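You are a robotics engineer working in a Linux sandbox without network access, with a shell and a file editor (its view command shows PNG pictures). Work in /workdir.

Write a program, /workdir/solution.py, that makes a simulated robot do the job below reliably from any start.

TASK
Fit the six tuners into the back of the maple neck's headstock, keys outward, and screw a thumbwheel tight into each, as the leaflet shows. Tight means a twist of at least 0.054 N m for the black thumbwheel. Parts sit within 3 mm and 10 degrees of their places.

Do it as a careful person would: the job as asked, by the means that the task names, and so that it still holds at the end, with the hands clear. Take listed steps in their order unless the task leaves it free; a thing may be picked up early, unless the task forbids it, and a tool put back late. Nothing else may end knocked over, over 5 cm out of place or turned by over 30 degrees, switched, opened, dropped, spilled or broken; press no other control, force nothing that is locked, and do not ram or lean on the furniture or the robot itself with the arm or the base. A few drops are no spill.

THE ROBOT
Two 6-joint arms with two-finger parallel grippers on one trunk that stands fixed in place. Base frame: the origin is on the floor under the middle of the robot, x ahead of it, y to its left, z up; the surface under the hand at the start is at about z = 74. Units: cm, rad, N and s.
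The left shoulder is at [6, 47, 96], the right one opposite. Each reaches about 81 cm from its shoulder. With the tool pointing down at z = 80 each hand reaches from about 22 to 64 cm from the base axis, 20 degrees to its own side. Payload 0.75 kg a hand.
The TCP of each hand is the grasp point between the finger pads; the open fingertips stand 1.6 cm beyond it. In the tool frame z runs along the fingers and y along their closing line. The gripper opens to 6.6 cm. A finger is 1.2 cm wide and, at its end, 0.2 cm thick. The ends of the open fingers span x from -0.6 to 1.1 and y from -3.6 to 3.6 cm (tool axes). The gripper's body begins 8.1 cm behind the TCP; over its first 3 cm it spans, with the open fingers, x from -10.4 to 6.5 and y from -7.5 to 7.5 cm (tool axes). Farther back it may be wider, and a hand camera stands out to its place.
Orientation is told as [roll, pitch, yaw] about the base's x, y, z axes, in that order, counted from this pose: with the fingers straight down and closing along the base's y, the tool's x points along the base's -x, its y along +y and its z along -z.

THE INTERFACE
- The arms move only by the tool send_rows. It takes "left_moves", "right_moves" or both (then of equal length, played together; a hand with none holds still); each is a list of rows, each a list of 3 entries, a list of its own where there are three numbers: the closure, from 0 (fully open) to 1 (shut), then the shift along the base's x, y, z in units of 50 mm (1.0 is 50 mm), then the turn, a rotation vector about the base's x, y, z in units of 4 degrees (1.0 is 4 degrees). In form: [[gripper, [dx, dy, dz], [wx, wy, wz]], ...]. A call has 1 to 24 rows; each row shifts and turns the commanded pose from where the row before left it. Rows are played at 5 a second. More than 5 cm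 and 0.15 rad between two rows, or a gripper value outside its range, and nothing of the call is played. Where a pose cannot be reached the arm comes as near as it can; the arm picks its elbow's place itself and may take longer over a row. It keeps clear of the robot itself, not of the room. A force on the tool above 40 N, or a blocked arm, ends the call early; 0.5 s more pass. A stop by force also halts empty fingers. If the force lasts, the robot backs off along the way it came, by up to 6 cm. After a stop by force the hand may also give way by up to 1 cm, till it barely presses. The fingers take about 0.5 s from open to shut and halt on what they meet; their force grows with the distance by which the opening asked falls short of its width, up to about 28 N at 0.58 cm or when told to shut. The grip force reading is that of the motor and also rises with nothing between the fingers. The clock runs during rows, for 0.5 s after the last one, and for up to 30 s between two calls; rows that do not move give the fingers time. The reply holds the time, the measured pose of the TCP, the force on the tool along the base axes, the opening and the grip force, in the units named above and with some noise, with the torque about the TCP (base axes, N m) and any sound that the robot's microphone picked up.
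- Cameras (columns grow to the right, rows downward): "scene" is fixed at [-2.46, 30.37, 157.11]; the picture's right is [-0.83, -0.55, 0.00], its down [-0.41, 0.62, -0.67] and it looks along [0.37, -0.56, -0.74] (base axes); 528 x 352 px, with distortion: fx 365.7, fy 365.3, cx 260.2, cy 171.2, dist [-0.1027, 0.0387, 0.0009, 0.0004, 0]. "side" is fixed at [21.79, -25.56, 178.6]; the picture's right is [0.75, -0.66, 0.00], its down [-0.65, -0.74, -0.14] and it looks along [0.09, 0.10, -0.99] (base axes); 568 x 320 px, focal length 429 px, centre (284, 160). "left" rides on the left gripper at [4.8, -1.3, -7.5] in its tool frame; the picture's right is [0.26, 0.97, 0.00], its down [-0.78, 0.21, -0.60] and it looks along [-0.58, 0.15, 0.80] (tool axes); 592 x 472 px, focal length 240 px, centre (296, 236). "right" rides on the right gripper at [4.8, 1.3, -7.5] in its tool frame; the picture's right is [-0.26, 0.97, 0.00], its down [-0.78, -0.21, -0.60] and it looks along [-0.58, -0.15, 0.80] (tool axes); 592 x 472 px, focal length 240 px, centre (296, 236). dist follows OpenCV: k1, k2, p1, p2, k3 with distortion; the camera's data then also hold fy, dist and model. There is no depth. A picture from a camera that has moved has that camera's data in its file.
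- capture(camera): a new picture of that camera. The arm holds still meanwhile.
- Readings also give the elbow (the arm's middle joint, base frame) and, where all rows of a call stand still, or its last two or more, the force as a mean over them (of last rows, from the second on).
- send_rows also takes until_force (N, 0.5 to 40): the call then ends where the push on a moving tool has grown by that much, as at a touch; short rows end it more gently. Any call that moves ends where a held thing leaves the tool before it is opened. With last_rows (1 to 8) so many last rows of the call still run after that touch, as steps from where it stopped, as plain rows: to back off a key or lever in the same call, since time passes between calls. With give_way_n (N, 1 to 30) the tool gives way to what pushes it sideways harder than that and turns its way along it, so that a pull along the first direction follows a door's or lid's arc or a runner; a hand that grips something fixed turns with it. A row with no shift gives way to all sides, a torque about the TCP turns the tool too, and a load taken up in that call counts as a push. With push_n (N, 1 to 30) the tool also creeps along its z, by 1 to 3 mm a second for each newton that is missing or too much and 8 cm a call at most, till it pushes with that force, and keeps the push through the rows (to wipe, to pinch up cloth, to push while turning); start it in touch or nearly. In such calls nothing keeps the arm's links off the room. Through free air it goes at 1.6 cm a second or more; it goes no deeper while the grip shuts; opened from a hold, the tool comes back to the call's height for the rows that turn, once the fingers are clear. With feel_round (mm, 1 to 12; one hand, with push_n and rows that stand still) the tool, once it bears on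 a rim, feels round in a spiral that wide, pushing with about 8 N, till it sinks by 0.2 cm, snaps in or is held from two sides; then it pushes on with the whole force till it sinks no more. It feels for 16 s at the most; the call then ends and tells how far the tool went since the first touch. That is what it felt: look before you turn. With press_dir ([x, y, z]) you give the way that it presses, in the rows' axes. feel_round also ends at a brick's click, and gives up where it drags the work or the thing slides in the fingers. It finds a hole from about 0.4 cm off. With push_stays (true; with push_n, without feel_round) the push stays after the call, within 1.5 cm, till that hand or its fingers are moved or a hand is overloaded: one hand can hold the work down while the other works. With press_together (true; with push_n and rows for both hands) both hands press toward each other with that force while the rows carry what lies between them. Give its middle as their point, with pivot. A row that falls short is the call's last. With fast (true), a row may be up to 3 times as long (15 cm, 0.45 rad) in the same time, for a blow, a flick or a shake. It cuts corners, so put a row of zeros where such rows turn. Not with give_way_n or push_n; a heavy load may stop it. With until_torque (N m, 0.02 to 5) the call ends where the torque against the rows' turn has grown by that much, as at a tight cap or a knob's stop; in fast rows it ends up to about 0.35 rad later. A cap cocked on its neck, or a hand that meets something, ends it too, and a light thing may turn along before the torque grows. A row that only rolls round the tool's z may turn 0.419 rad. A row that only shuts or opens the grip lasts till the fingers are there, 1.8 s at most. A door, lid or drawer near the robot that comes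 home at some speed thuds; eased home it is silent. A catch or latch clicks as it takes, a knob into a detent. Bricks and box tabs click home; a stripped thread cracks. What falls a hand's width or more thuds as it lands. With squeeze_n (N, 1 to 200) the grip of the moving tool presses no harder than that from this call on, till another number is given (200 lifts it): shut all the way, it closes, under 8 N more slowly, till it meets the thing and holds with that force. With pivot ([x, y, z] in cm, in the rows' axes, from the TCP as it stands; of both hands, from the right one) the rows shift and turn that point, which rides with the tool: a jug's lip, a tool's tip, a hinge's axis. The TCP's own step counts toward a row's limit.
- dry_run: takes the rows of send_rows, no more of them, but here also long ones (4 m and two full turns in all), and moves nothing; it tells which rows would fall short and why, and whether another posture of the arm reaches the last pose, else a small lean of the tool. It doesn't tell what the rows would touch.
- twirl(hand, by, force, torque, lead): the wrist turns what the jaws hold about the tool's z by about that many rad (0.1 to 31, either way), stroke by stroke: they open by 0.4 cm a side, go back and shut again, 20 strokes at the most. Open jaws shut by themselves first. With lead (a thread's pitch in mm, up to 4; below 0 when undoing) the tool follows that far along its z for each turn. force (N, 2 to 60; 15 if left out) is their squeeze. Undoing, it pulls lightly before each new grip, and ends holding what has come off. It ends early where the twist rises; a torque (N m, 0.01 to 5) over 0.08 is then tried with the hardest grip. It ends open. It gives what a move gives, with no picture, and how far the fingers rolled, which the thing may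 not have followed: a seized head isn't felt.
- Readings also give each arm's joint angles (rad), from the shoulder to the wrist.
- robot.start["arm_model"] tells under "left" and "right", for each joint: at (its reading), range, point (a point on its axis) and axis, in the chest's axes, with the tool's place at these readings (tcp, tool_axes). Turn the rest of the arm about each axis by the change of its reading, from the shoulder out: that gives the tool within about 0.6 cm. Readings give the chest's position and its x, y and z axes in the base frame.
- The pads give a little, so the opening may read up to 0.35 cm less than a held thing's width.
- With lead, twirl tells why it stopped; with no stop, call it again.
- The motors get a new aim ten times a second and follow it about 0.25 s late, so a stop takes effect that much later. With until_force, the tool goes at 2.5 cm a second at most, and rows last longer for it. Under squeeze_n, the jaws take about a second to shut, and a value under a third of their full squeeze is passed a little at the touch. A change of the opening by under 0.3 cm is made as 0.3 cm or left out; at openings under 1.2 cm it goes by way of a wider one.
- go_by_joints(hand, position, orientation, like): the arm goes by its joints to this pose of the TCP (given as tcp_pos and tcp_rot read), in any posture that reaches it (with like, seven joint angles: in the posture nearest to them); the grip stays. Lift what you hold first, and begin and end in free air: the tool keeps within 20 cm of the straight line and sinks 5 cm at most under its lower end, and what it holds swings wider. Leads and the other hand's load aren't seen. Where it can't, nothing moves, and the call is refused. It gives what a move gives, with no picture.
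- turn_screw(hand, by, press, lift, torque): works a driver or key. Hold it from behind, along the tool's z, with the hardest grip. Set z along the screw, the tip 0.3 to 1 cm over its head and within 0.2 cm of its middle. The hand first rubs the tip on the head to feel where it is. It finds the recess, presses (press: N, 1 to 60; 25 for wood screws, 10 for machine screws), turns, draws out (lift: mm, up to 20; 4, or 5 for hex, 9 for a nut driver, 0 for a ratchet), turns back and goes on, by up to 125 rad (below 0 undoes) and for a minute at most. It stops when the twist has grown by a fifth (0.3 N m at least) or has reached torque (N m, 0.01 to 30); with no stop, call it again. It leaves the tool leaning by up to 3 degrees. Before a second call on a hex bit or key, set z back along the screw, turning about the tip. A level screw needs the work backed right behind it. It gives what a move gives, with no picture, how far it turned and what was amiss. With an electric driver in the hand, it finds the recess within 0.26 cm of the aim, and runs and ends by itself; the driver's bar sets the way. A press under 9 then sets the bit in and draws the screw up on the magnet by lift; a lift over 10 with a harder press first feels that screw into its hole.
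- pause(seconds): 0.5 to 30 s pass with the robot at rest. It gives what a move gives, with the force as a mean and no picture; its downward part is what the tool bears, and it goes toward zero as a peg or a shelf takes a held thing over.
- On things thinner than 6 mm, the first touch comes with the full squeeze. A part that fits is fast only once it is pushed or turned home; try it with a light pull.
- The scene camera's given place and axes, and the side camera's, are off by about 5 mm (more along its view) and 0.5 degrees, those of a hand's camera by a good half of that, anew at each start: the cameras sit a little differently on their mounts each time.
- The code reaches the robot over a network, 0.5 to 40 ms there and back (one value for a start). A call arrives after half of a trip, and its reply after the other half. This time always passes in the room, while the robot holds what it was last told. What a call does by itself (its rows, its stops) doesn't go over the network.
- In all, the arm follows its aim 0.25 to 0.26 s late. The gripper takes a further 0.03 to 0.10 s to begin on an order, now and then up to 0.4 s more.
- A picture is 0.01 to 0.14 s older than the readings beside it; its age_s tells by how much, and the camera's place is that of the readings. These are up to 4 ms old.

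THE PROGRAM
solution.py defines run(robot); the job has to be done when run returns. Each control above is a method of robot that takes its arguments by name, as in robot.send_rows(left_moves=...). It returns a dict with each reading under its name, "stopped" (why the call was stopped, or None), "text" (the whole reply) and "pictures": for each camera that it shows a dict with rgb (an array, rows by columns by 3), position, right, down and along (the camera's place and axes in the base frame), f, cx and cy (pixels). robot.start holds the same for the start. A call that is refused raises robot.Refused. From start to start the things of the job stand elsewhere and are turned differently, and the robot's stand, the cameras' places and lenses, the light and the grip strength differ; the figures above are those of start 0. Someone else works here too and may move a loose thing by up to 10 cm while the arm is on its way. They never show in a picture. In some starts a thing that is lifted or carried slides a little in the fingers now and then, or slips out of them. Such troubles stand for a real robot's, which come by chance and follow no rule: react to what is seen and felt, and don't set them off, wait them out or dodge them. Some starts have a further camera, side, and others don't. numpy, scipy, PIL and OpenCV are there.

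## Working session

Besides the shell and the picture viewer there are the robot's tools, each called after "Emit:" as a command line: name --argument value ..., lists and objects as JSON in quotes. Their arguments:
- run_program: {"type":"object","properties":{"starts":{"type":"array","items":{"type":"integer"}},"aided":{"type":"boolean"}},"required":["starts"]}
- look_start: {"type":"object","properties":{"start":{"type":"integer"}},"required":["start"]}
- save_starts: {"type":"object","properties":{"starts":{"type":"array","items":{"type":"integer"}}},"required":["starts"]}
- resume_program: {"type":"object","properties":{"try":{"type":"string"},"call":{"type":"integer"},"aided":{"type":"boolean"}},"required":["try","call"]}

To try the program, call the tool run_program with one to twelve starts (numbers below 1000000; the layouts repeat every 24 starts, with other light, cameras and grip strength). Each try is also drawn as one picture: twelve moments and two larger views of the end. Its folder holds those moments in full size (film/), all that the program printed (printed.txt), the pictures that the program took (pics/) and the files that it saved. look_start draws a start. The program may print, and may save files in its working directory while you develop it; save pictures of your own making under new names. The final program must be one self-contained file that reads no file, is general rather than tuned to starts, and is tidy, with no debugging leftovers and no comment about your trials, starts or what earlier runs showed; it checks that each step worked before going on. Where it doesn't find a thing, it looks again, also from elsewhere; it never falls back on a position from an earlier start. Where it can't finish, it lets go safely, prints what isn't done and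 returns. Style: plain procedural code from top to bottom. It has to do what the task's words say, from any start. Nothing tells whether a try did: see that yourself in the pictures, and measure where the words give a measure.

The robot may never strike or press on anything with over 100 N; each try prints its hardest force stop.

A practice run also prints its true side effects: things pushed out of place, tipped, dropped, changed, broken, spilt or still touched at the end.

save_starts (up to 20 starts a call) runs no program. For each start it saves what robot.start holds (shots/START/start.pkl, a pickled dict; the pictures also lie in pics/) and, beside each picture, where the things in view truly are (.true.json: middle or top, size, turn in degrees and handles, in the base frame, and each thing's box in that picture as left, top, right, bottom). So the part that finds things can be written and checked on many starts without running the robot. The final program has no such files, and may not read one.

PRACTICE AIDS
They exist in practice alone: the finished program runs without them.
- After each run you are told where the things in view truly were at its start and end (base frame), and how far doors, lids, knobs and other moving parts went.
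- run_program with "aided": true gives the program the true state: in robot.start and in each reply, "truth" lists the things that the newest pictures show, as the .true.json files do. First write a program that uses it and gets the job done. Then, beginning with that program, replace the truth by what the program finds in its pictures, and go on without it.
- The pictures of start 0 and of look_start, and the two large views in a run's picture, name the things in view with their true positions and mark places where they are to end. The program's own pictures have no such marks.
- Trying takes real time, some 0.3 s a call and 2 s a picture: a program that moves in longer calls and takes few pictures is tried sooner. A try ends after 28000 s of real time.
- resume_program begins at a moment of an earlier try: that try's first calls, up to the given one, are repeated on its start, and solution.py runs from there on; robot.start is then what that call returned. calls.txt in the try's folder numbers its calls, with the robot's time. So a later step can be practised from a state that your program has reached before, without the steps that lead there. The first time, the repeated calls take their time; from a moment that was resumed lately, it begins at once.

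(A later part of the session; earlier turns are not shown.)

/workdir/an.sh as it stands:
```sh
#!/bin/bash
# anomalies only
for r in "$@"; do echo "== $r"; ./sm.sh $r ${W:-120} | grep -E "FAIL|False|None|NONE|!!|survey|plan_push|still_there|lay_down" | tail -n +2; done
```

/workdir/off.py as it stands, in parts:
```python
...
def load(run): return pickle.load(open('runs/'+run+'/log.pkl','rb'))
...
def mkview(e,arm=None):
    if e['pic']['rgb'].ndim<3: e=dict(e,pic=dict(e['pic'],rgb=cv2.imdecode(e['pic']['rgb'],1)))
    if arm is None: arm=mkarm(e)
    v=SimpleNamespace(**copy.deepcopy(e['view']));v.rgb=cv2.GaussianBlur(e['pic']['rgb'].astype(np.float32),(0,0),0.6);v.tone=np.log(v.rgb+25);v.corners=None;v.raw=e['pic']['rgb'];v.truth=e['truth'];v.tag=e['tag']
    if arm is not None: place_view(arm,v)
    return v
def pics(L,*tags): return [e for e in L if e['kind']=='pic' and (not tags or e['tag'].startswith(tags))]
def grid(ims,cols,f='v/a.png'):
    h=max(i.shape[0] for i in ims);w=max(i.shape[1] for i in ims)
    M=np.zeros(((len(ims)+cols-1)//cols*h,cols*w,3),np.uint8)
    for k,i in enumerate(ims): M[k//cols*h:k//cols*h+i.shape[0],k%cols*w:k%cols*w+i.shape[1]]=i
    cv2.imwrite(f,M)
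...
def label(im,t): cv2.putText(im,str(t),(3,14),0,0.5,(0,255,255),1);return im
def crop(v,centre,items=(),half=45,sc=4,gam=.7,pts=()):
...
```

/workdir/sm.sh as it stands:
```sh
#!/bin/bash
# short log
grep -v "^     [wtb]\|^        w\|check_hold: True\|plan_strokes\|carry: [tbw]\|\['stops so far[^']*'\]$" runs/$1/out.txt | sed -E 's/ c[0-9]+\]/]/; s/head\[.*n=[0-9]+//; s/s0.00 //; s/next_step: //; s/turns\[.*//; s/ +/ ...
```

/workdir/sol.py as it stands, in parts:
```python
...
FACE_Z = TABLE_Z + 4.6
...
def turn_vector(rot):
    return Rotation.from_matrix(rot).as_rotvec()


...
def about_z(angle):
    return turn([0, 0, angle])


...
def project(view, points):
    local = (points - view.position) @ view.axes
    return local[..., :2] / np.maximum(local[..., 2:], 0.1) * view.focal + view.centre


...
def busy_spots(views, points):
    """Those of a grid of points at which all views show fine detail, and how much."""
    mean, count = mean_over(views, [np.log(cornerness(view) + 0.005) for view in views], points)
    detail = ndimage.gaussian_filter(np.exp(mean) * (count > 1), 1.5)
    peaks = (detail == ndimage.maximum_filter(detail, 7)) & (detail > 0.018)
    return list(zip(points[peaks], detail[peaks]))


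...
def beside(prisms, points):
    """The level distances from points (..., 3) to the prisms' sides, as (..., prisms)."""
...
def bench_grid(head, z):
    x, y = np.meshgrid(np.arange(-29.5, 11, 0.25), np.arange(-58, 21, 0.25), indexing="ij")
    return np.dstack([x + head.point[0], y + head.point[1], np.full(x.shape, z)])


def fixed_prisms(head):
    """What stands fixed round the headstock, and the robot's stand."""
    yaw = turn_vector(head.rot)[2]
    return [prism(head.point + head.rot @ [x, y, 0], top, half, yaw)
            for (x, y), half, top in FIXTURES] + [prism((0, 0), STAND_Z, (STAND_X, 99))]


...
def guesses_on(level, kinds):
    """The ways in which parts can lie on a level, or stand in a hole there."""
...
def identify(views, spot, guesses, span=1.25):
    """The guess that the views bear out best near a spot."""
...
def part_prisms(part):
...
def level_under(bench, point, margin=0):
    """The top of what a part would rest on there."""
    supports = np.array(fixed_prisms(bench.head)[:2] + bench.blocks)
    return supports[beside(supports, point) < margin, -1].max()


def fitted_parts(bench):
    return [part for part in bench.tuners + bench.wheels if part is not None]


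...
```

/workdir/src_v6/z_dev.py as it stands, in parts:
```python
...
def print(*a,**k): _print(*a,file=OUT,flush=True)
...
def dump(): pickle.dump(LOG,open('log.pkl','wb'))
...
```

```bash
cd /workdir; cat > t92.py <<'E'
from off import *
import os
out=[]
for r in sorted(os.listdir('runs')):
    if r[:3] not in sys.argv[1:] or not os.path.exists(f'runs/{r}/log.pkl'): continue
    L=[e for e in load(r) if e['kind']=='go']
    for k in range(2,len(L)-3):
        p,x,y=L[k-2:k+1]
        if y['tag']!='stroke' or x['tag']!='stroke': continue
        A,B,P=[SimpleNamespace(**e['arm']) for e in(x,y,p)]
        if not(A.opening<2 and P.opening>2 and B.opening<2): continue
        def w(e):
            T=[t for t in e['truth'] if t['name'].startswith('black')]
            return min(T,key=lambda t:np.linalg.norm(np.array(t['centre'])-A.point))
        try: w0,w1,w2,w3=w(p),w(x),w(y),w(L[k+2])
        except: continue
        hand=-np.degrees(turn_vector(B.rot@A.rot.T)[2]);wh=(w1['yaw']-w2['yaw']+90)%360-90
        R=about_z(np.arctan2(A.point[1]+47,A.point[0]-6))
        d=(B.point-A.point)@R
        out.append((r,y['n'],[hand,wh,*d,A.point[2],B.point[2],w0['centre'][2],w1['centre'][2],w2['centre'][2],w3['centre'][2],w1['tilt'],w2['tilt'],w3['tilt'],bool(y['text']),np.degrees(np.arccos(-A.rot[2,2])),B.opening-A.opening,np.linalg.norm(y['rd']['right_contact_force'][:2])]))
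X=np.array([o[2] for o in out],float);pickle.dump(out,open('st_'+sys.argv[1]+'.pkl','wb'))
ratio=X[:,1]/np.maximum(X[:,0],1)
for name,m in(('free',ratio>.85),('part',(ratio<=.85)&(ratio>.2)),('slip',ratio<=.2)):
    Y=X[m];q=lambda c:np.percentile(Y[:,c],[1,10,50,90,99]).round(2)
    print(name,len(Y),'stops',int(Y[:,14].sum()),'\n  radial',q(2),'side',q(3),'dz',q(4),'\n  z0',q(5),'z1',q(6),'tilt',q(12),'hung',(Y[:,13]>5).sum(),'lift',np.bincount(np.clip(np.round((Y[:,9]-Y[:,10])*10),0,5).astype(int)),'f',q(17))
m=(X[:,7]>80.15)
print('early strokes',m.sum(),'stops',X[m,14].sum(),'mean ratio',ratio[m].mean(), 'ratio<.7',(ratio[m]<.7).sum())
E
python3 t92.py 045; python3 t92.py 031 033 037 040; cat runs/045_start170/printed.txt | tail -5; ls runs/045_start170
```

```text
free 622 stops 1 
  radial [-0.25 -0.12 -0.02  0.1   0.18] side [-0.4  -0.21 -0.05  0.1   0.27] dz [-0.54 -0.38 -0.17 -0.05  0.02] 
  z0 [80.29 80.4  80.58 80.78 80.96] z1 [80.15 80.24 80.38 80.57 80.74] tilt [0.   0.   0.   2.   4.79] hung 3 lift [554  67   1] f [ 0.75  3.12 12.18 21.78 27.08]
part 83 stops 15 
  radial [-0.57 -0.39 -0.17  0.05  0.25] side [-0.47 -0.19  0.22  0.41  0.52] dz [-0.69 -0.5  -0.25 -0.09  0.03] 
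  z0 [80.25 80.33 80.51 80.75 80.9 ] z1 [80.11 80.14 80.24 80.37 80.53] tilt [0. 0. 1. 3. 4.] hung 2 lift [65 18] f [ 2.02  4.13 12.04 27.85 32.36]
slip 194 stops 18 
  radial [-0.51 -0.36 -0.05  0.14  0.34] side [-0.49 -0.33 -0.02  0.3   0.55] dz [-0.65 -0.49 -0.28 -0.06  0.03] 
  z0 [80.25 80.41 80.6  80.76 80.93] z1 [80.01 80.15 80.3  80.45 80.73] tilt [0. 0. 0. 1. 3.] hung 0 lift [171  23] f [ 1.2   3.15 12.39 23.81 30.4 ]
early strokes 398 stops 3.0 mean ratio 0.9132556607828456 ratio<.7 31
END MARK 333333 turns[3.7 3.8 3.7 3.7 3.8 3.8] 4538.3
calls.txt
film
film.png
log.pkl
out.txt
pics
printed.txt
solution.pyTraceback (most recent call last):
  File "/workdir/t92.py", line 20, in <module>
    out.append((r,y['n'],[hand,wh,*d,A.point[2],B.point[2],w0['centre'][2],w1['centre'][2],w2['centre'][2],w3['centre'][2],w1['tilt'],w2['tilt'],w3['tilt'],bool(y['text']),np.degrees(np.arccos(-A.rot[2,2])),B.opening-A.opening,np.linalg.norm(y['rd']['right_contact_force'][:2])]))
                                                                                                                                                                 ~^^^^^^^^
KeyError: 'text'
```

```bash
cd /workdir; sed -i "s/bool(y\['text'\])/bool(y.get('text'))/" t92.py; python3 t92.py 031 033 037 040; for r in runs/045*; do echo $r $(tail -1 $r/printed.txt); done; W=150 ./an.sh 045_start170 | cut -c1-170 | head -50
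```

```text
free 1914 stops 0 
  radial [-0.09  0.02  0.11  0.21  0.31] side [-0.37 -0.25 -0.1   0.04  0.18] dz [-0.32 -0.16 -0.03  0.08  0.21] 
  z0 [80.24 80.38 80.57 80.77 80.98] z1 [80.17 80.35 80.54 80.74 80.88] tilt [0. 0. 1. 4. 7.] hung 6 lift [962 774 151  25   2] f [ 0.73  3.46 16.23 25.74 30.66]
part 133 stops 0 
  radial [-0.24 -0.02  0.08  0.22  0.39] side [-0.6  -0.37 -0.14  0.07  0.21] dz [-0.5  -0.39 -0.18 -0.04  0.12] 
  z0 [80.19 80.35 80.58 80.82 81.05] z1 [80.07 80.23 80.38 80.62 80.81] tilt [0. 0. 0. 1. 3.] hung 0 lift [94 36  1  0  2] f [ 1.42  5.33 14.48 24.31 29.11]
slip 460 stops 0 
  radial [-0.14 -0.02  0.13  0.26  0.43] side [-0.56 -0.38 -0.18  0.    0.13] dz [-0.61 -0.4  -0.2  -0.02  0.11] 
  z0 [80.22 80.35 80.56 80.76 80.99] z1 [80.08 80.2  80.37 80.48 80.65] tilt [0. 0. 0. 1. 2.] hung 0 lift [355  98   5   1   1] f [ 0.98  3.36 13.82 25.06 28.82]
early strokes 1113 stops 0.0 mean ratio 0.9942171758594992 ratio<.7 0
runs/045_start170 END MARK 333333 turns[3.7 3.8 3.7 3.7 3.8 3.8] 4538.3
runs/045_start173 END MARK 333333 turns[3.8 3.8 3.8 4. 3.9 3.7] 2862.6
runs/045_start175 END MARK 111011 turns[0 0 0 0 0 0] 920.9
runs/045_start177 END MARK 233111 turns[3.2 3.8 3.8 0. 0. 0. ] 1725.3
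runs/045_start178 END MARK 333123 turns[3.8 3.8 3.8 0. 0. 3.7] 3318.7
runs/045_start179 END MARK 333333 turns[3.9 3.8 3.8 4. 3.9 4. ] 2842.5
runs/045_start180 END MARK 333110 turns[4. 3.8 3.8 0. 0. 0. ] 2149.3
runs/045_start182 END MARK 333333 turns[3.9 3.8 3.9 4. 3.9 3.9] 3419.2
runs/045_start183 END MARK 333333 turns[4. 3.8 3.9 3.9 3.9 3.7] 3339.0
runs/045_start188 END MARK 333333 turns[3.8 3.8 3.8 4. 3.9 4. ] 2804.6
== 045_start170
   [149 260s] lay_down: t[ 48.9 -40.47 75.52] y8 t90 s1.00 |true[-0.43 -0.08 -0.04] y10 t90 => 011000
   !! 304 press_down 556.9 ['the right tool went since the first touch: [0.4, 0.16, -0.01]', 'stopped in row 10 (right hand): the force on the tool passe
   !! 412 stroke 749.3 ['stopped in row 11 (right hand): the force on the tool passed its limit at 40 N (the readings are from after the stop); 
   [425 769s] move_to: FAILED off[-0.49 -0.03 -0.83]
   [426 771s] stroke: FAILED
   [767 1315s] move_to: FAILED off[-0.37 0.49 1.11]
   [768 1316s] stroke: FAILED
   !! 1015 stroke 1722.8 ['stopped in row 12 (right hand): the force on the tool passed its limit at 40 N (the readings are from after the stop); 
   [1029 1743s] move_to: FAILED off[-1.17 -0.48 -0.77]
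   [1030 1745s] stroke: FAILED
   [1328 2222s] insert: False off[0.15 0.03 0.26] w[67.38 -5. 80.56] y-150 t1 |true[-0.28 0. 0.34] y-125 t12
   [2088 3628s] stroke: FAILED
   [2331 4077s] stroke: FAILED
```

```bash
cd /workdir; ./sm.sh 045_start175 170 | sed -n '20,90p' | cut -c1-200
```

```text
   [169 302s] take: True w5.15 h73 l52 s1 open5.17 b[ 47.04 -12.42 80.17] y-84 t2 |true[ 0.03 0.01 -0. ] y-85 t1
   !! 171 carry 305.7 ['stopped in row 12 (right hand): the held thing left the tool; 
   [172 306s] check_hold: False open0.0 at[ 0.89 -1.67 0.17] hold[-1.04 -1.34 0.85] z[-0.72 0.29 -0.62] b[ 63.05 -12.84 87.96] y-108 t21 |true[ 2.28 1.57 -6.98] y153 t90
   [172 306s] carry: None h37 l61 s-18
   [210 346s] survey: [[48.7, -6.5, 77.2], [48.0, -27.0, 75.6]]
   [216 364s] review: 5 None => 111000
   [222 374s] inspect: b*[46.65 -6.92 77.18] y-85 t2 s0.85 |true[0.01 0. 0.02] y-84 t0 n=8
   [229 391s] take: True w5.15 h73 l46 s0 open5.17 b[46.61 -7.09 80.16] y-85 t2 |true[-0.05 -0.03 0.04] y-84 t1
   [238 421s] press_down: b[61.28 -1.01 78.6 ] y-90 t4 |true[-0.08 -0.05 0.05] y-90 t3
   [238 421s] insert: True off[-0.01 -0.03 -0. ] b[61.28 -1.01 78.6 ] y-90 t4 |true[-0.08 -0.05 0.05] y-90 t3
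   [247 434s] review: 5 b*[61.26 -1.08 78.62] y-91 t0 s0.79 |true[-0.04 0.01 -0.03] y-90 t0 => 111001
   [253 443s] inspect: b[48.24 6.77 75.47] y-39 t92 s0.79 |true[-0.06 -0.01 0.04] y-51 t90 n=7
   [262 456s] take: True w0.5 h34 l29 s-2 open0.46 b[47.94 6.51 76.16] y-31 t93 |true[-0.06 -0.04 -0.05] y-52 t90
   [271 472s] lay_down: b[ 40.33 -17.33 75.55] y-125 t91 s1.00 |true[-0.05 0.06 -0.13] y-130 t90 => 111001
   [277 481s] inspect: b[ 40.34 -17.33 75.51] y-126 t90 s0.79 |true[-0.05 0.06 -0.03] y-130 t90 n=7
   [286 501s] take: True w1.85 h140 l35 flip s0 open1.75 b[ 40.39 -17.49 76.74] y-127 t90 |true[ 0. 0.12 -0.15] y-131 t90
   [303 532s] press_down: b[61.11 -5.29 79.04] y-90 t6 |true[0.16 0.39 0.06] y-97 t7
   [305 552s] press_down: b[61.4 -5.09 78.99] y-91 t10 |true[0.12 0.35 0.07] y-98 t9
   [307 555s] insert: True off[ 0.16 -0.11 0.05] b[61.45 -5.09 78.65] y-94 t2 |true[0.02 0.24 0.09] y-96 t2
   [316 568s] review: 4 b*[61.47 -4.92 78.63] y-94 t1 s0.81 |true[ 0.02 0.08 -0.02] y-93 t0 => 111011
   [352 610s] survey: [[48.9, -6.4, 77.2], [47.9, -26.9, 75.6]] => 111011
   [389 658s] survey: [[48.9, -6.4, 77.2], [47.7, -26.9, 75.6]] => 111011
   [425 708s] survey: [[48.9, -6.7, 77.2], [47.9, -27.2, 75.6]] => 111011
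   [461 756s] survey: [[48.9, -6.4, 77.2], [47.9, -26.9, 75.6]] => 111011
   [498 804s] survey: [[48.9, -6.4, 77.2], [47.7, -26.9, 75.6]] => 111011
   [534 854s] survey: [[48.9, -6.4, 77.2], [48.2, -27.2, 75.6]] => 111011
   [540 868s] inspect: None n=6 => 111011
   [577 909s] survey: [[48.9, -6.4, 77.2], [47.9, -26.9, 75.6]] => 111011
```

```bash
cd /workdir; cat src/f_plan.py
```

```text
# ---------------------------------------------------------------- choosing grips

def wheel_grips():
    """Ways to hold a thumbwheel, as (middle of the fingertips, approach, closing line, width, cost)."""
    options = [([0.33, 0, 0.47], [-1, 0, 0], [0, 0, 1], 0.66, 2)]
    for degrees in range(0, 181, 5):
        s, c = np.sin(np.radians(degrees)), np.cos(np.radians(degrees))
        height = min(0.47 - 0.55 * c + 0.2 * s * c, 0.62 - 0.47 * s if degrees > 100 else 1)
        options.append(([-0.45 * s, 0, height], [-s, 0, -c], [0, 1, 0], 1.8, 0))
    return options


def tuner_grips():
    """The same for a tuner: by the box's face or corner, end to end, by the drum, key, bushing or post."""
    options = []

    def add(skew, tips, approach, closing, width, cost):
        rot = about_z(-np.radians(skew))
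        options.append((rot @ tips, rot @ approach, rot @ closing, width, cost))

    for degrees in range(-135, 136, 5):
        s, c = np.sin(np.radians(degrees)), np.cos(np.radians(degrees))
        height = 0.18 + 0.47 * abs(s) + 0.4 * max(-c, 0)
        if -65 <= degrees <= 60:
            add(0, [-0.19, 0.15 - 0.6 * s, height], [0, -s, -c], [1, 0, 0], 2.24, 0)
        add(0, [-0.3 - 0.55 * s, 1.48, height], [-s, 0, -c], [0, 1, 0], 4.8, 1.5)
        if 30 <= degrees <= 65:
            add(-23, [-0.7, 1.635, height], [-s, 0, -c], [0, 1, 0], 5.15, 4)
        for skew, depth in ((-8, 0.3), (0, 0.42), (10, 0.45), (20, 0.42)) if degrees >= 20 else ():
            cost = 8 - 10 * depth + 0.1 * abs(skew)
            add(skew, [0.47 * abs(c) - depth, 0, height], [-s, 0, -c], [0, 1, 0], 1.85, cost)
        if abs(degrees) <= 120 and degrees % 10 == 0:
            add(0, [-0.93 - 0.4 * s, 3.1 - 0.4 * c, 0.48], [-s, -c, 0], [0, 0, 1], 0.68, 0.7)
        for skew in range(-33, 30, 12) if degrees >= 80 and degrees % 10 == 0 else ():
            add(skew, [-0.4 * s, 0, -1.75 - 0.4 * c], [-s, 0, -c], [0, 1, 0], 0.5, 2)
            add(skew + 180, [-0.4 * s, 0, -1.85 - 0.4 * c], [-s, 0, -c], [0, 1, 0], 0.5, 2)
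            if degrees >= 90:
                add(skew, [-0.4 * s, 0, -0.9 - 0.6 * c], [-s, 0, -c], [0, 1, 0], 0.92, 2.5)
    for degrees in (30, 40, 45, 50, 55, 57.5, 60, 62.5):
        s, c = np.sin(np.radians(degrees)), np.cos(np.radians(degrees))
        for skew in (-26, -29, -32, -35):
            for depth, raised in ((0.8, 0), (0.8, 0.3), (0.55, 0.3)):
                cost = 11 - 5 * depth + 3 * raised + 0.3 * abs(skew + 29)
                add(skew, [-0.26, depth, 0.18 + 0.47 * s + raised], [0, s, -c], [1, 0, 0], CORNER_WIDTH, cost)
    return options


def all_grips(kind):
    """The hand's poses in a part's frame, with the camera on either side."""
    mirror = np.array([1, -1 if kind == "bass" else 1, 1])
    grips = []
    for tips, approach, closing, width, cost in wheel_grips() if kind == "wheel" else tuner_grips():
        z = mirror * approach
        for y in (mirror * closing, -mirror * closing):
            grips.append(SimpleNamespace(point=mirror * tips - 0.4 * z, rot=np.transpose([np.cross(y, z), y, z]),
                                         width=width, cost=cost))
    return grips


GRIPS = {kind: all_grips(kind) for kind in KINDS}


def hand_at(part, hold):
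    return part.point + part.rot @ hold.point, part.rot @ hold.rot


def pose_costs(arm, prisms, points, rots, openings):
    """How awkward each pose of the hand is: by lean, reach and clearance. Infinite where it won't do."""
    costs = np.full(len(points), np.inf)
    lean, askew = np.degrees(np.arccos(np.clip(-rots[:, 2, 2], -1, 1))), np.abs(rots[:, 2, 1])
    tried = np.nonzero((lean < MOST_LEAN) & (askew < 0.6))[0]
    if len(tried):
        spare = np.min([room(arm, points[tried] + height * UP, rots[tried]) for height in (0, 2, 4)], axis=0)
        q = inverse(arm, points[tried], rots[tried])[0]
        above = inverse(arm, points[tried] * [1, 1, 0] + (FACE_Z + 7) * UP, rots[tried], q[:, 3])[0]
        smooth = (q[:, 4] * above[:, 4] > 0) & (np.abs(q[:, 3] - above[:, 3]) < 0.8)
        wrist = 0.15 * (q[:, 3] ** 2 + q[:, 5] ** 2) + 2 * (q[:, 4] < 0)
        costs[tried] = np.where((spare > -0.5) & smooth, 4 * np.exp(-np.maximum(spare, -1) / 1.2) + wrist, np.inf)
        costs[tried] += 20 * np.maximum(0.1 - spare, 0)
    costs += (lean / 60) ** 2 + 0.1 * np.maximum(lean - 55, 0) + 20 * np.maximum(askew - 0.4, 0)
    costs += 2 * np.maximum(rots[:, 2, 0], 0)
    tried = np.nonzero(np.isfinite(costs))[0]
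    padding = np.float32(0.1 + 0.035 * np.linalg.norm(HAND_POINTS, axis=1))
    for first in range(0, len(tried), 200):
        some = tried[first:first + 200]
        hand = HAND_POINTS + (openings[some, None] / 2 * HAND_SIDES)[..., None] * [0, 1, 0]
        hand = np.float32(points[some, None] + hand @ rots[some].transpose(0, 2, 1))
        near = prisms[beside(prisms, points[some]).min(0) < 18]
        above = hand[..., 2:] - np.float32(near[:, -1])
        aside = beside(near, hand)
        gaps = np.hypot(np.maximum(aside, 0), np.maximum(above, 0)) + np.minimum(np.maximum(aside, above), 0)
        gaps = (gaps - padding[:, None]).min(1)
        costs[some] += np.where(gaps.min(1) > -0.35, 1.5 * np.exp(-np.maximum(gaps, -1) / 0.3).sum(1), np.inf)
        costs[some] += 25 * np.maximum(-0.1 - gaps.min(1), 0)
    return costs


def hold_costs(arm, prisms, parts, holds, gap):
    """The costs of the hand at each part (rows) in each grip (columns), open by a gap."""
    hold_points, hold_rots = np.array([hold.point for hold in holds]), np.array([hold.rot for hold in holds])
    points = np.array([part.point + hold_points @ part.rot.T for part in parts])
    rots = np.array([part.rot @ hold_rots for part in parts])
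    openings = np.tile([hold.width + gap for hold in holds], len(parts))
    return pose_costs(arm, prisms, points.reshape(-1, 3), rots.reshape(-1, 3, 3), openings).reshape(len(parts), -1)


def alike(part):
    """The poses in which a part fills the same room."""
    return [new_part(part.kind, part.point, part.rot @ about_z(angle), part.sunk)
            for angle in np.radians(np.arange(0, 360, 10) if part.kind == "wheel" else [0])]


def free_spots(bench, prisms):
    """Five roomy places on the mat, not far from the headstock."""
    points = bench_grid(bench.head, TABLE_Z)[24::6, 80:-40:6].reshape(-1, 3)
    points = points[points[:, 0] < bench.head.point[0]]
    worth = np.minimum(beside(prisms[1:], points).min(1), 6) - 0.05 * np.linalg.norm(points - bench.head.point, axis=1)
    spots = []
    for _ in range(5):
        spots.append(points[worth.argmax()])
        worth[np.linalg.norm(points - spots[-1], axis=1) < 5] = -99
    return spots


def stopovers(bench, kind, prisms):
    """Poses on free patches of the mat, where a part can be laid down and taken anew."""
    poses = []
    for spot in free_spots(bench, prisms):
        for up in STOPOVER_RESTS[kind]:
            lying = resting(kind, up, TABLE_Z)
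            shape = np.vstack(PIECES[kind]) @ lying.rot.T
            for rot in (about_z(yaw) for yaw in np.radians(np.arange(0, 360, 15))):
                point = lying.point + (spot - rot @ (shape.min(0) + shape.max(0)) / 2) * [1, 1, 0]
                if beside(prisms[1:], point + shape[::9] @ rot.T).min() > 0.8:
                    poses.append(new_part(kind, point, rot @ lying.rot))
    return poses


def choose(arm, bench, kind, prisms, holds, so_far, goals):
    """The grip and the pose to take a part to next: a goal or, where that is too awkward, a stopover.

    Returns the grip's index and the pose, or None.
    """
    costs = hold_costs(arm, prisms, goals, holds, RELEASE_GAP) + so_far
    costs += [[20 * (beside(prisms[prisms[:, -1] > goal.point[2] + 0.4], goal.point).min() < 1.2 and kind != "wheel")]
              for goal in goals]
    targets = list(goals)
    stops = stopovers(bench, kind, prisms) if costs.min() > STOPOVER_COST + 4 else []
    if stops:
        finish = hold_costs(arm, prisms, goals, GRIPS[kind], RELEASE_GAP).min(0) + [hold.cost for hold in GRIPS[kind]]
        ending = [hold for hold, cost in zip(GRIPS[kind], finish) if np.isfinite(cost)]
        usable = np.nonzero(np.isfinite(so_far))[0]
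        if ending and len(usable):
            retake = (hold_costs(arm, prisms, stops, ending, TAKE_GAP) + finish[np.isfinite(finish)]).min(1)
            more = np.full((len(stops), len(holds)), np.inf)
            more[:, usable] = hold_costs(arm, prisms, stops, [holds[k] for k in usable], RELEASE_GAP)
            costs, targets = np.vstack([costs, more + so_far + retake[:, None] + STOPOVER_COST]), targets + stops
    row, column = np.unravel_index(costs.argmin(), costs.shape)
    return (column, targets[row], costs.min()) if np.isfinite(costs.min()) else None


def plan_take(arm, bench, part, goals):
    """The part's pose (one of those alike) and the grip in which to take it; None if there is none."""
    prisms, poses, holds = obstacles(bench, part), alike(part), GRIPS[part.kind]
    costs = hold_costs(arm, prisms, poses, holds, TAKE_GAP) + [hold.cost for hold in holds]
    costs += bench.luck.uniform(0, 2 * np.clip(bench.setbacks - 2, 0, 4), costs.shape)
    choice = choose(arm, bench, part.kind, prisms, holds, costs.min(0), goals)
    return choice and (poses[costs[:, choice[0]].argmin()], holds[choice[0]], choice[1], choice[2])


def plan_push(arm, bench, part):
    """How shut fingers can best push a hemmed-in part to more room: their first place, their way and their axes."""
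    others, middle = obstacles(bench, part), middle_of(part)
    shape = part.point + np.vstack(PIECES[part.kind]) @ part.rot.T
    walls, level = others[others[:, -1] > shape[:, 2].min() + 0.5], shape[:, 2].min()
    rots = np.array([leaning(heading, lean) for heading in range(-90, 151, 30) for lean in (0, 15, 30, 45)])
    options = []
    for axes in map(about_z, np.radians(np.arange(0, 360, 15))):
        local, way = (shape - middle) @ axes, PUSH_LENGTH * axes[:, 0]
        start = np.r_[middle[:2], level + 1] + (local[np.abs(local[:, 1]) < 0.8, 0].min() - 1) * axes[:, 0]
        gaps = [beside(walls, shape[::5] + share * way).min() for share in (0, 0.25, 0.5, 0.8)]
        if min(gaps) > min(gaps[0], 0.5) - 0.3:
            costs = sum(pose_costs(arm, prisms, np.tile(start + share * way, (len(rots), 1)), rots, np.zeros(len(rots)))
                        for share, prisms in ((0, obstacles(bench)), (0.5, others), (1, others)))
            options.append((costs.min() - 4 * min(gaps[-1], 3), start, way, rots[costs.argmin()]))
    cost, *push = min(options, key=lambda option: option[0], default=[np.inf])
    return push if np.isfinite(cost) else None


def plan_twist(arm, bench, tuner, seat):
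    """How shut fingers can best push a tuner round toward its seat: the places that they pass, and their axes."""
    twist = turn_vector(tuner.rot @ seat.rot.T)[2]
    rots = np.array([leaning(heading, lean) for heading in range(-60, 121, 10) for lean in range(0, 66, 5)])
    tips = finger_sections(0)[:, 0].reshape(-1, 3) @ rots.transpose(0, 2, 1)
    foot = np.c_[tips.mean(1)[:, :2], tips[..., 2].min(1)]
    options = []
    for place, way in TWIST_PUSHES * [1, -1 if tuner.kind == "bass" else 1, 1]:
        lever = np.cross(way, place)[2] * np.sign(twist)
        path, costs = [], 2 / lever if lever > 0 else np.inf
        for share, gap in ((0, 0.5), (0.1, -0.1), (0.4, -0.2), (0.7, -0.25), (1, -0.3)):
            axes = about_z(twist - share * np.clip(twist, -0.9, 0.9)) @ seat.rot
            back = ((tips - foot[:, None]) @ axes @ way).max(1, keepdims=True) + gap
            path.append(seat.point + (place - back * way) @ axes.T - foot)
            prisms = obstacles(bench, tuner) if share else obstacles(bench)
            costs = costs + pose_costs(arm, prisms, path[-1], rots, np.zeros(len(rots))) / 5
        options.append((costs.min(), np.array(path)[:, costs.argmin()], rots[costs.argmin()]))
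    cost, *push = min(options, key=lambda option: option[0])
    return push if np.isfinite(cost) else None


def tuner_seat(bench, hole):
    seat = new_part(KINDS[hole // 3], bench.head.point + bench.head.rot @ POST_HOLES[hole],
                    bench.head.rot @ about_z(-np.pi / 2), sunk=True)
    seat.hole = hole
    return seat


def wheel_seats(bench, hole):
    """The poses of a thumbwheel just entered in a tuner."""
    seats = alike(new_part("wheel", [*bench.tuners[hole].point[:2], FACE_Z + WHEEL_ENTERED], np.eye(3), sunk=True))
    for seat in seats:
        seat.hole = hole
    return seats
```

```bash
cd /workdir; cat src/e_find.py
```

```text
# ---------------------------------------------------------------- finding parts in pictures

EYES = Rotation.random(400, random_state=0).apply(UP)
OUTLINES = {}


def rough_outlines(part):
    """Outlines of 48 points each, as seen from all of the directions in EYES."""
    if (part.kind, part.sunk) not in OUTLINES:
        rings = [np.hstack(outline(shown_pieces(part), 20 * eye, 0.08)) for eye in EYES]
        OUTLINES[part.kind, part.sunk] = np.array(
            [ring[np.linspace(0, len(ring) - 1, 48).astype(int)] for ring in rings])
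    return OUTLINES[part.kind, part.sunk]


def sees(view, points):
    near = np.linalg.norm(points - view.position, axis=-1) < 36
    return near & (sample(view.free, project(view, points)) > 0.9)


def edge_patch(view, middle):
    """For 16 directions, where near a place an edge has a calm background beyond it; 10 px a cm."""
    axes = across(middle - view.position)
    grid = np.dstack(np.meshgrid(*2 * [np.arange(-140, 140) / 20 + 0.025]))
    pixels = project(view, middle + grid @ axes[:, :2].T)
    tone = cv2.resize(sample(view.tone, pixels), (140, 140), interpolation=cv2.INTER_AREA)
    free = sample(view.free, pixels[::2, ::2]) > 0.9
    dx, dy = cv2.Sobel(tone, -1, 1, 0) / 8, cv2.Sobel(tone, -1, 0, 1) / 8
    xx, xy, yy = (dx * dx).sum(2), (dx * dy).sum(2), (dy * dy).sum(2)
    busy = cv2.blur(np.sqrt(xx + yy), (3, 3))
    maps = []
    for angle in np.arange(16) * np.pi / 8:
        c, s = float(np.cos(angle)), float(np.sin(angle))
        square = np.maximum(c * c * xx + 2 * c * s * xy + s * s * yy, 0)
        beyond = cv2.warpAffine(busy, np.array([[1, 0, -3.5 * c], [0, 1, -3.5 * s]]), (140, 140), borderValue=1)
        edge = np.sqrt(square) / (np.sqrt(square) + 0.07 + 1.5 * beyond) * (square / (xx + yy + 1e-9)) ** 4
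        edge = cv2.GaussianBlur(cv2.dilate(edge * free, np.ones((3, 3), np.uint8)), (0, 0), 0.8)
        maps.append(np.where(free, edge, 0.25))
    return axes, np.float32(maps)


def search(views, spot, guesses, span):
    """Slide and turn each guess about a spot to where it fits roughly best; the best come first."""
    steps = np.arange(-span, span + 0.01, 0.25)
    shifts = np.array([[x, y, 0] for x in steps for y in steps])
    patches = [(view, *edge_patch(view, spot)) for view in views]
    found = []
    for guess in guesses:
        round_part = guess.kind == "wheel" and abs(guess.rot[2, 2]) > 0.99
        rots = np.array([about_z(yaw) @ guess.rot for yaw in np.radians(np.arange(1 if round_part else 36) * 10)])
        origins = np.c_[spot[:2] - (rots @ [0, 0, 0.45])[:, :2], np.full(len(rots), guess.point[2])]
        score = 0
        for view, axes, maps in patches:
            rings = rough_outlines(guess)[((view.position - spot) @ rots @ EYES.T).argmax(1)]
            local = (rings[..., :3] @ rots.transpose(0, 2, 1) + origins[:, None] - view.position) @ axes
            normals = rings[..., 3:] @ rots.transpose(0, 2, 1) @ axes
            pixels = local[..., :2] / local[..., 2:] * np.linalg.norm(spot - view.position) * 10 + 69.5
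            way = np.round(np.arctan2(normals[..., 1], normals[..., 0]) * 8 / np.pi) % 16
            index = (way * 140 * 140 + pixels.round() @ [1, 140]).astype(np.int32)
            moves = ((shifts @ axes[:, :2] * 10).round() @ [1, 140]).astype(np.int32)
            score = score + maps.take(index[..., None] + moves, mode="clip").mean(1) / len(views)
        k, j = np.unravel_index(score.argmax(), score.shape)
        found.append(new_part(guess.kind, origins[k] + shifts[j], rots[k], guess.sunk, score[k, j]))
    return sorted(found, key=lambda part: -part.score)


def nearest_edges(view, points, normals, reach):
    """How far along each normal a likely outline lies within reach, how likely it is, and if it shows."""
    slant = np.linalg.norm(project(view, points + 0.01 * normals) - project(view, points), axis=1) / 0.01 + 1e-3
    count = int(reach * np.median(slant) / 0.5) + 2
    steps = np.arange(-count - 4, count + 10) * 0.5 / slant[:, None]
    line = project(view, points[:, None] + steps[..., None] * normals[:, None])
    steep = 2 * np.linalg.norm(ndimage.gaussian_filter1d(sample(view.tone, line), 1, axis=1, order=1), axis=2)
    beyond = np.roll(ndimage.uniform_filter1d(steep, 5, axis=1), -7, axis=1)
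    likely = steep / (steep + 0.04 + 1.5 * beyond) * (steep == ndimage.maximum_filter1d(steep, 5, axis=1))
    near = (likely * np.exp(-(steps / (reach + 0.5 / slant[:, None])) ** 2))[:, 4:-9]
    rows, best = np.arange(len(points)), near.argmax(1) + 4
    a, b, c = (steep[rows, best + k] for k in (-1, 0, 1))
    offset = steps[rows, best] + np.clip(0.5 * (a - c) / np.minimum(a - 2 * b + c, -1e-6), -1, 1) * 0.5 / slant
    return offset, likely[rows, best], (sample(view.free, line[:, count + 2:count + 9:3]) > 0.9).all(1)


def fit_part(part, views, slack=(0.5, 0.5, 0.2, 0.1, 0.1, 0.2), axes=np.eye(3)):
    """Move a part till its outline lies on the views' edges.

    Slack is how far it may shift along and turn about the axes. The score is the share
    of the outline that edges bear out, less something for the slack used.
    """
    point, rot, change = part.point, part.rot, np.zeros(6)
    hold = (0.15 / np.array(slack)) ** 2
    for reach in (0.35, 0.25, 0.18, 0.12, 0.1):
        rows, offsets, weights = [], [], []
        for view in views:
            points, normals = outline(shown_pieces(part), (view.position - point) @ rot,
                                      0.1 if part.kind == "wheel" else 0.14)
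            points, normals = points @ rot.T, normals @ rot.T
            offset, likely, shows = nearest_edges(view, point + points, normals, reach)
            rows.append(np.c_[normals @ axes, np.cross(points, normals) @ axes][shows])
            offsets.append(offset[shows])
            weights.append(np.clip((likely[shows] - 0.2) / 0.35, 0, 1))
        rows, offsets, weights = np.vstack(rows), np.concatenate(offsets), np.concatenate(weights)
        step = np.zeros(6)
        for _ in range(4):
            weight = weights / (1 + ((offsets - rows @ step) / (0.5 * reach)) ** 2) ** 2
            step = np.linalg.solve(rows.T * weight @ rows + np.diag(hold), rows.T * weight @ offsets - hold * change)
        point, rot, change = point + axes @ step[:3], turn(axes @ step[3:]) @ rot, change + step
    score = (weights * np.exp(-((offsets - rows @ step) / 0.1) ** 2)).sum() / max(len(weights), 20)
    return new_part(part.kind, point, rot, part.sunk, score - 0.02 * np.linalg.norm(change / slack))


def cornerness(view):
    if view.corners is None:
        gray = view.tone.mean(2)
        dx, dy = cv2.Sobel(gray, -1, 1, 0) / 8, cv2.Sobel(gray, -1, 0, 1) / 8
        a, b, c = (cv2.GaussianBlur(product, (0, 0), 4) for product in (dx * dx, dx * dy, dy * dy))
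        view.corners = np.sqrt(np.maximum((a + c) / 2 - np.hypot((a - c) / 2, b), 0))
    return view.corners


def mean_over(views, images, points):
    """The mean of the views' images at points, and the number of views that see each."""
    seen = np.array([sees(view, points) for view in views])
    values = np.array([sample(image, project(view, points)) for view, image in zip(views, images)])
    return (values * seen).sum(0) / np.maximum(seen.sum(0), 1), seen.sum(0)


def busy_spots(views, points):
    """Those of a grid of points at which all views show fine detail, and how much."""
    mean, count = mean_over(views, [np.log(cornerness(view) + 0.005) for view in views], points)
    detail = ndimage.gaussian_filter(np.exp(mean) * (count > 1), 1.5)
    peaks = (detail == ndimage.maximum_filter(detail, 7)) & (detail > 0.018)
    return list(zip(points[peaks], detail[peaks]))


def woodiness(view):
    """1 where a pixel has the warm colour of wood, -1 where it has the mat's green, else nearly 0."""
    red, green, blue = np.log(view.rgb + 8).transpose(2, 0, 1)
    mat = (green - red > 0.15) & (view.free > 0)
    wood = red - blue > 0.5 + (np.median((red - blue)[mat]) if mat.any() else 0)
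    return np.float32(np.where(wood, 1, np.where(mat, -1, -0.3)))


# ---------------------------------------------------------------- the bench

def prism(middle, top, half=(0, 0), yaw=0.0, radius=0.0):
    """An upright obstacle: a rectangle, widened by a radius, up to a height."""
    return np.array([middle[0], middle[1], yaw, half[0], half[1], radius, top])


def beside(prisms, points):
    """The level distances from points (..., 3) to the prisms' sides, as (..., prisms)."""
    x, y, yaw, half_x, half_y, radius, _ = np.float32(prisms).T
    dx, dy = points[..., :1] - x, points[..., 1:2] - y
    u = np.abs(dx * np.cos(yaw) + dy * np.sin(yaw)) - half_x
    v = np.abs(dy * np.cos(yaw) - dx * np.sin(yaw)) - half_y
    return np.hypot(np.maximum(u, 0), np.maximum(v, 0)) + np.minimum(np.maximum(u, v), 0) - radius


def bench_grid(head, z):
    x, y = np.meshgrid(np.arange(-29.5, 11, 0.25), np.arange(-58, 21, 0.25), indexing="ij")
    return np.dstack([x + head.point[0], y + head.point[1], np.full(x.shape, z)])


def fixed_prisms(head):
    """What stands fixed round the headstock, and the robot's stand."""
    yaw = turn_vector(head.rot)[2]
    return [prism(head.point + head.rot @ [x, y, 0], top, half, yaw)
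            for (x, y), half, top in FIXTURES] + [prism((0, 0), STAND_Z, (STAND_X, 99))]


def match_block(points, votes, half):
    """The place and yaw at which a rectangle matches a grid of votes best."""
    cells = np.dstack(np.meshgrid(*2 * [np.arange(-11, 11.1, 0.25)], indexing="ij"))
    options = []
    for yaw in np.radians(np.arange(0, 180, 2)):
        gap = beside([prism((0, 0), 0, half, yaw)], cells)[..., 0]
        pattern = np.clip(-gap / 0.2, -1, 1) * np.clip(2 - np.abs(gap) * 1.5, 0.2 * (gap < 0), 1)
        match = cv2.filter2D(np.float32(votes), -1, pattern / np.abs(pattern).sum(), borderType=cv2.BORDER_CONSTANT)
        middle = points.reshape(-1, 3)[match.argmax()]
        options.append((match.max(), prism(middle, middle[2], half, yaw)))
    return max(options, key=lambda option: option[0])


def find_blocks(views, head):
    """The two wooden blocks that the parts came in, as prisms."""
    images, options = [woodiness(view) for view in views], []
    grids = [bench_grid(head, top) for _, top in BLOCKS]
    votes = [mean_over(views, images, points)[0] for points in grids]
    for order in ((0, 1), (1, 0)):
        total, blocks = 0, []
        for k in order:
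            free = beside(blocks + fixed_prisms(head)[1:], grids[k]).min(-1) > 0.5
            match, block = match_block(grids[k], votes[k] * free, BLOCKS[k][0])
            total, blocks = total + match, blocks + [block] * int(match > 0.3)
        options.append((total, blocks))
    return max(options, key=lambda option: option[0])[1]


def guesses_on(level, kinds):
    """The ways in which parts can lie on a level, or stand in a hole there."""
    guesses = [resting(kind, up, level) for kind in kinds for up in RESTS[kind]]
    if level > TABLE_Z:
        guesses += [new_part(kind, [0, 0, level], np.eye(3), sunk=True) for kind in kinds]
        guesses += [new_part(kind, [0, 0, level + height], turn([tilt * (1 if kind == "bass" else -1), 0, 0]), True)
                    for kind in kinds if kind != "wheel" for height, tilt in TUNER_HUNG]
    return guesses


def belief(part):
    """A fit's score, weighed: chrome outlines score lower, and wheels mostly stand upright."""
    return part.score + (0.12 if part.kind != "wheel" else 0.04 * (part.rot[2, 2] > 0.95))


def identify(views, spot, guesses, span=1.25):
    """The guess that the views bear out best near a spot."""
    views = sorted((view for view in views if sees(view, spot[None])[0]),
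                   key=lambda view: np.linalg.norm(view.position - spot))[:4]
    if len(views) < 2:
        return new_part("wheel", spot, np.eye(3))
    rough = search(views, spot, guesses, span)
    tried = [part for part in rough if part.kind == "wheel"][:5] + [part for part in rough if part.kind != "wheel"][:5]
    return max((fit_part(part, views) for part in tried if part.score > 0.25), key=belief, default=rough[0])


def part_prisms(part):
    prisms = []
    for piece in shown_pieces(part):
        points = part.point + piece @ part.rot.T
        middle, size, angle = cv2.minAreaRect(np.float32(points[:, :2]))
        radius = min(size) * (0.2 if len(piece) > 100 else 0.45)
        prisms.append(prism(middle, points[:, 2].max(), np.divide(size, 2) - radius, np.radians(angle), radius))
    return prisms


def overlap(part, other):
    middles = np.array([part.point + part.rot @ piece.mean(0) for piece in shown_pieces(part)[:2]])
    return beside(part_prisms(other), middles).min() < 0.35


def find_parts(views, bench):
    """The tuners and thumbwheels, not yet known, that the views show on the mat, the blocks and the headstock."""
    fixed, known, found = fixed_prisms(bench.head), bench.loose + fitted_parts(bench), []
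    taken = fixed[2:] + [one for part in known for one in part_prisms(part)]
    kinds = [kind for kind in KINDS if still_loose(bench, kind)]
    for support in fixed[:2] + bench.blocks:
        for spot, detail in busy_spots(views, bench_grid(bench.head, support[-1] + 1)):
            level = level_under(bench, spot, 0.5 if support[-1] > TABLE_Z else 0.2)
            if kinds and level == support[-1] and beside([support], spot) < 0.5 and beside(taken, spot).min() > 0.3:
                found.append(identify(views, spot, guesses_on(level, kinds if detail > 0.05 else ["wheel"])))
    parts = []
    for part in sorted(found, key=belief, reverse=True):
        if belief(part) > 0.56 and not any(overlap(part, other) for other in parts + known):
            parts.append(part)
    return parts


def note_parts(views, bench):
    """Add what the views show to the loose parts, and forget doubtful ones beyond the number that there are."""
    parts, bench.loose = sorted(bench.loose + find_parts(views, bench), key=belief, reverse=True), []
    for kind in KINDS:
        count = still_loose(bench, kind)
        bench.loose += [part for k, part in enumerate(part for part in parts if part.kind == kind)
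                        if k < count or (count and belief(part) > 0.7)]


def still_loose(bench, kind):
    return COUNTS[kind] - sum(part.kind == kind for part in fitted_parts(bench))


def level_under(bench, point, margin=0):
    """The top of what a part would rest on there."""
    supports = np.array(fixed_prisms(bench.head)[:2] + bench.blocks)
    return supports[beside(supports, point) < margin, -1].max()


def fitted_parts(bench):
    return [part for part in bench.tuners + bench.wheels if part is not None]


def obstacles(bench, *but):
    parts = [part for part in bench.loose + fitted_parts(bench) if not any(part is other for other in but)]
    return np.array(fixed_prisms(bench.head) + bench.blocks + [one for part in parts for one in part_prisms(part)])
```

```bash
cd /workdir; cat > t93.py <<'E'
from off import *
L=load(sys.argv[1]);a,b=int(sys.argv[2]),int(sys.argv[3]);c=np.array(eval(sys.argv[4]))
ims=[]
for e in pics(L):
    if a<=e['n']<=b:
        v=mkview(e);p=project(v,c)
        if 20<p[0]<570 and 20<p[1]<450: ims.append(label(crop(v,c,half=70,sc=2),e['n']))
grid(ims[:15],5)
for e in L:
    if e['n'] in(172,210,216,316,540): print(e['n'],[(t['name'][:12],t['centre'],t['yaw'],t['tilt']) for t in e['truth'] if 'bass' in t['name']])
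E
python3 t93.py 045_start175 173 352 '[64.4,-11,79.9]'
```

```text
172 [('bass side tu', [47.0, 7.6, 75.3], -51.0, 90), ('bass side tu', [45.4, -6.6, 76.6], -84.0, 0), ('bass side tu', [64.6, -10.5, 79.9], 153.0, 90)]
210 [('bass side tu', [47.0, 7.6, 75.3], -51.0, 90), ('bass side tu', [45.4, -6.6, 76.6], -84.0, 0), ('bass side tu', [64.6, -10.5, 79.9], 153.0, 90)]
216 [('bass side tu', [47.0, 7.6, 75.3], -51.0, 90), ('bass side tu', [45.4, -6.6, 76.6], -84.0, 0), ('bass side tu', [64.6, -10.5, 79.9], 153.0, 90)]Traceback (most recent call last):
  File "/workdir/t93.py", line 10, in <module>
    if e['n'] in(172,210,216,316,540): print(e['n'],[(t['name'][:12],t['centre'],t['yaw'],t['tilt']) for t in e['truth'] if 'bass' in t['name']])
                                                                                                              ~^^^^^^^^^
KeyError: 'truth'
```

View /workdir/v/a.png

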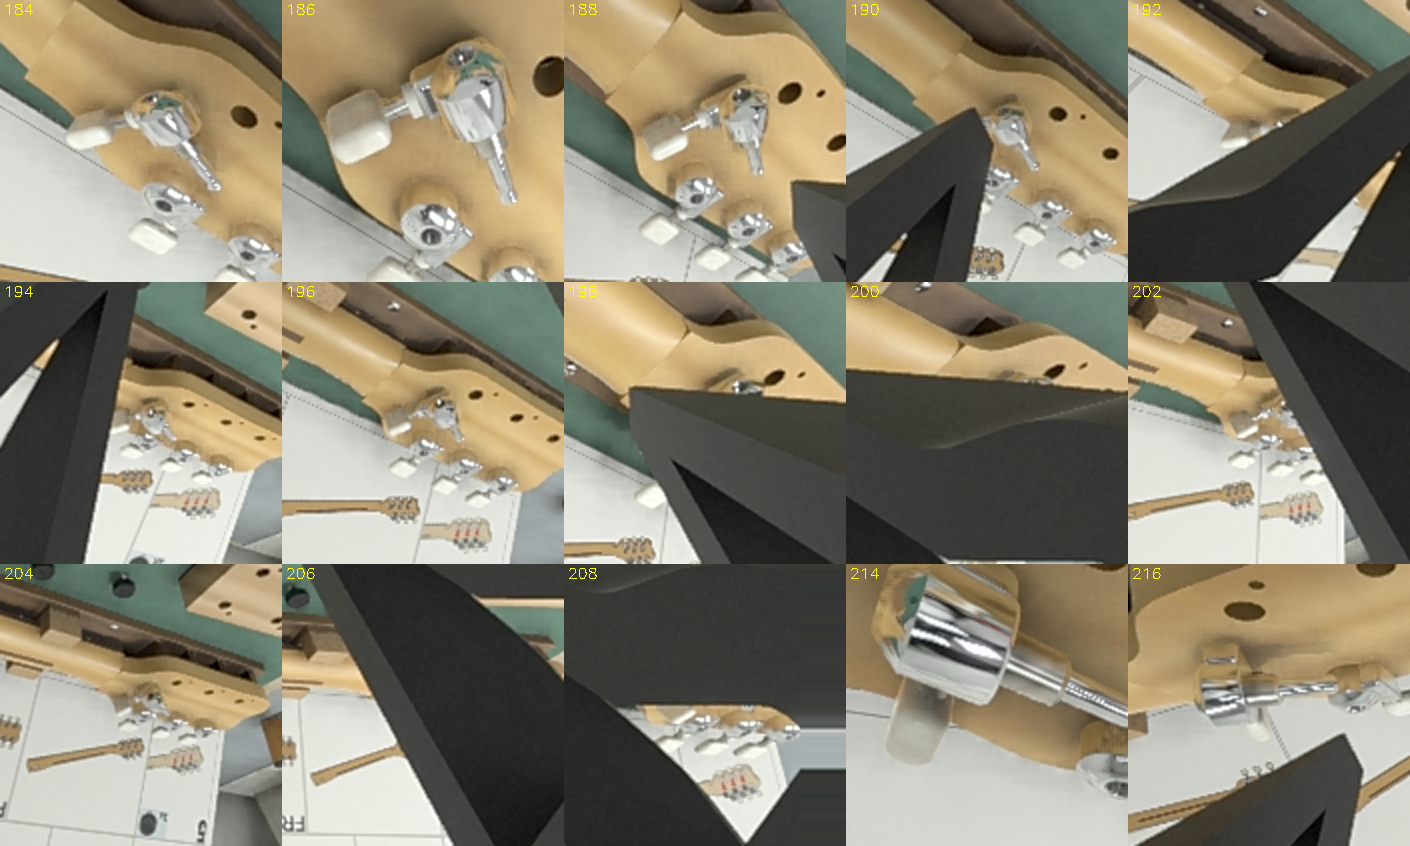

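```bash
cd /workdir; cat > t94.py <<'E'
from off import *
L=load(sys.argv[1]);c=np.array(eval(sys.argv[2]))
for a,b in eval(sys.argv[3]):
    E=[e for e in pics(L) if a<=e['n']<=b];V=[mkview(e) for e in E];bench=E[-1]['bench']
    sp=[(s,d) for s,d in busy_spots(V,bench_grid(bench.head,FACE_Z+1)) if np.linalg.norm((s-c)[:2])<4]
    print(a,b,len(V),'spots',[(s.round(1).tolist(),round(d,3)) for s,d in sp])
    fixed=fixed_prisms(bench.head);known=fitted_parts(bench)
    taken=fixed[2:]+[one for part in known for one in part_prisms(part)]
    for s,d in sp:
        print('  ',s,level_under(bench,s,.5),beside([fixed[1]],s),beside(taken,s).min(),beside(taken,s).argmin())
        p=identify(V,s,guesses_on(FACE_Z,['bass']));print('    ',p.point,p.rot[2],p.score)
print(bench.head.point)
E
python3 t94.py 045_start175 '[64.4,-11,79.9]' '[(173,210),(317,352),(353,389)]'
```

```text
173 210 18 spots [([62.5, -11.2, 79.6], np.float64(0.074)), ([65.5, -14.7, 79.6], np.float64(0.033)), ([66.0, -12.7, 79.6], np.float64(0.051)), ([66.7, -9.0, 79.6], np.float64(0.095))]
   [ 62.498 -11.234  79.6  ] 78.6 [-1.75] -2.9010960812002304 1
     [ 62.775 -10.44   80.083] [ 0.989 -0.145 -0.02 ] 0.6515200082189282
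   [ 65.498 -14.734  79.6  ] 74.0 [1.75] -2.898291349906642 1
     [ 64.35  -13.603  79.555] [-0.036 -0.038  0.999] 0.4079339680970048
   [ 65.998 -12.734  79.6  ] 78.6 [-0.25] -2.39864149826549 1
     [ 66.425 -11.405  78.617] [ 0.025 -0.042  0.999] 0.36434867194309273
   [66.748 -8.984 79.6  ] 78.6 [-1.649] -1.6492980264383297 1
     [66.816 -9.166 79.872] [ 0.024  0.085 -0.996] 0.48207985438487905
317 352 18 spots [([62.4, -11.2, 79.6], np.float64(0.07)), ([65.7, -13.2, 79.6], np.float64(0.056)), ([67.2, -8.9, 79.6], np.float64(0.082))]
   [ 62.413 -11.198  79.6  ] 78.6 [-1.75] -2.6510959485040093 1
     [ 62.605 -10.631  80.108] [ 0.99  -0.141 -0.007] 0.7015897218612003
   [ 65.663 -13.198  79.6  ] 78.6 [0.25] -2.898554093872006 1
     [ 64.546 -13.905  79.503] [-0.01   0.053  0.999] 0.4140895587824327
   [67.163 -8.948 79.6  ] 78.6 [-1.399] -1.3992981591345575 1
     [67.776 -8.413 78.665] [0.008 0.008 1.   ] 0.38217407118128455
353 389 18 spots [([62.2, -11.2, 79.6], np.float64(0.074)), ([65.9, -13.2, 79.6], np.float64(0.053)), ([67.2, -8.9, 79.6], np.float64(0.088))]
   [ 62.163 -11.198  79.6  ] 78.6 [-1.75] -2.4010959485040093 1
     [ 62.549 -10.617  80.141] [ 0.989 -0.144 -0.022] 0.6462870900479764
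   [ 65.913 -13.198  79.6  ] 78.6 [0.25] -2.648554093872006 1
     [ 64.509 -13.786  79.394] [-0.025  0.046  0.999] 0.37592504955988504
   [67.163 -8.948 79.6  ] 78.6 [-1.399] -1.3992981591345575 1
     [66.946 -8.52  80.004] [ 0.529 -0.063 -0.846] 0.39607574925679445
[64.163 -4.948 78.6  ]
```

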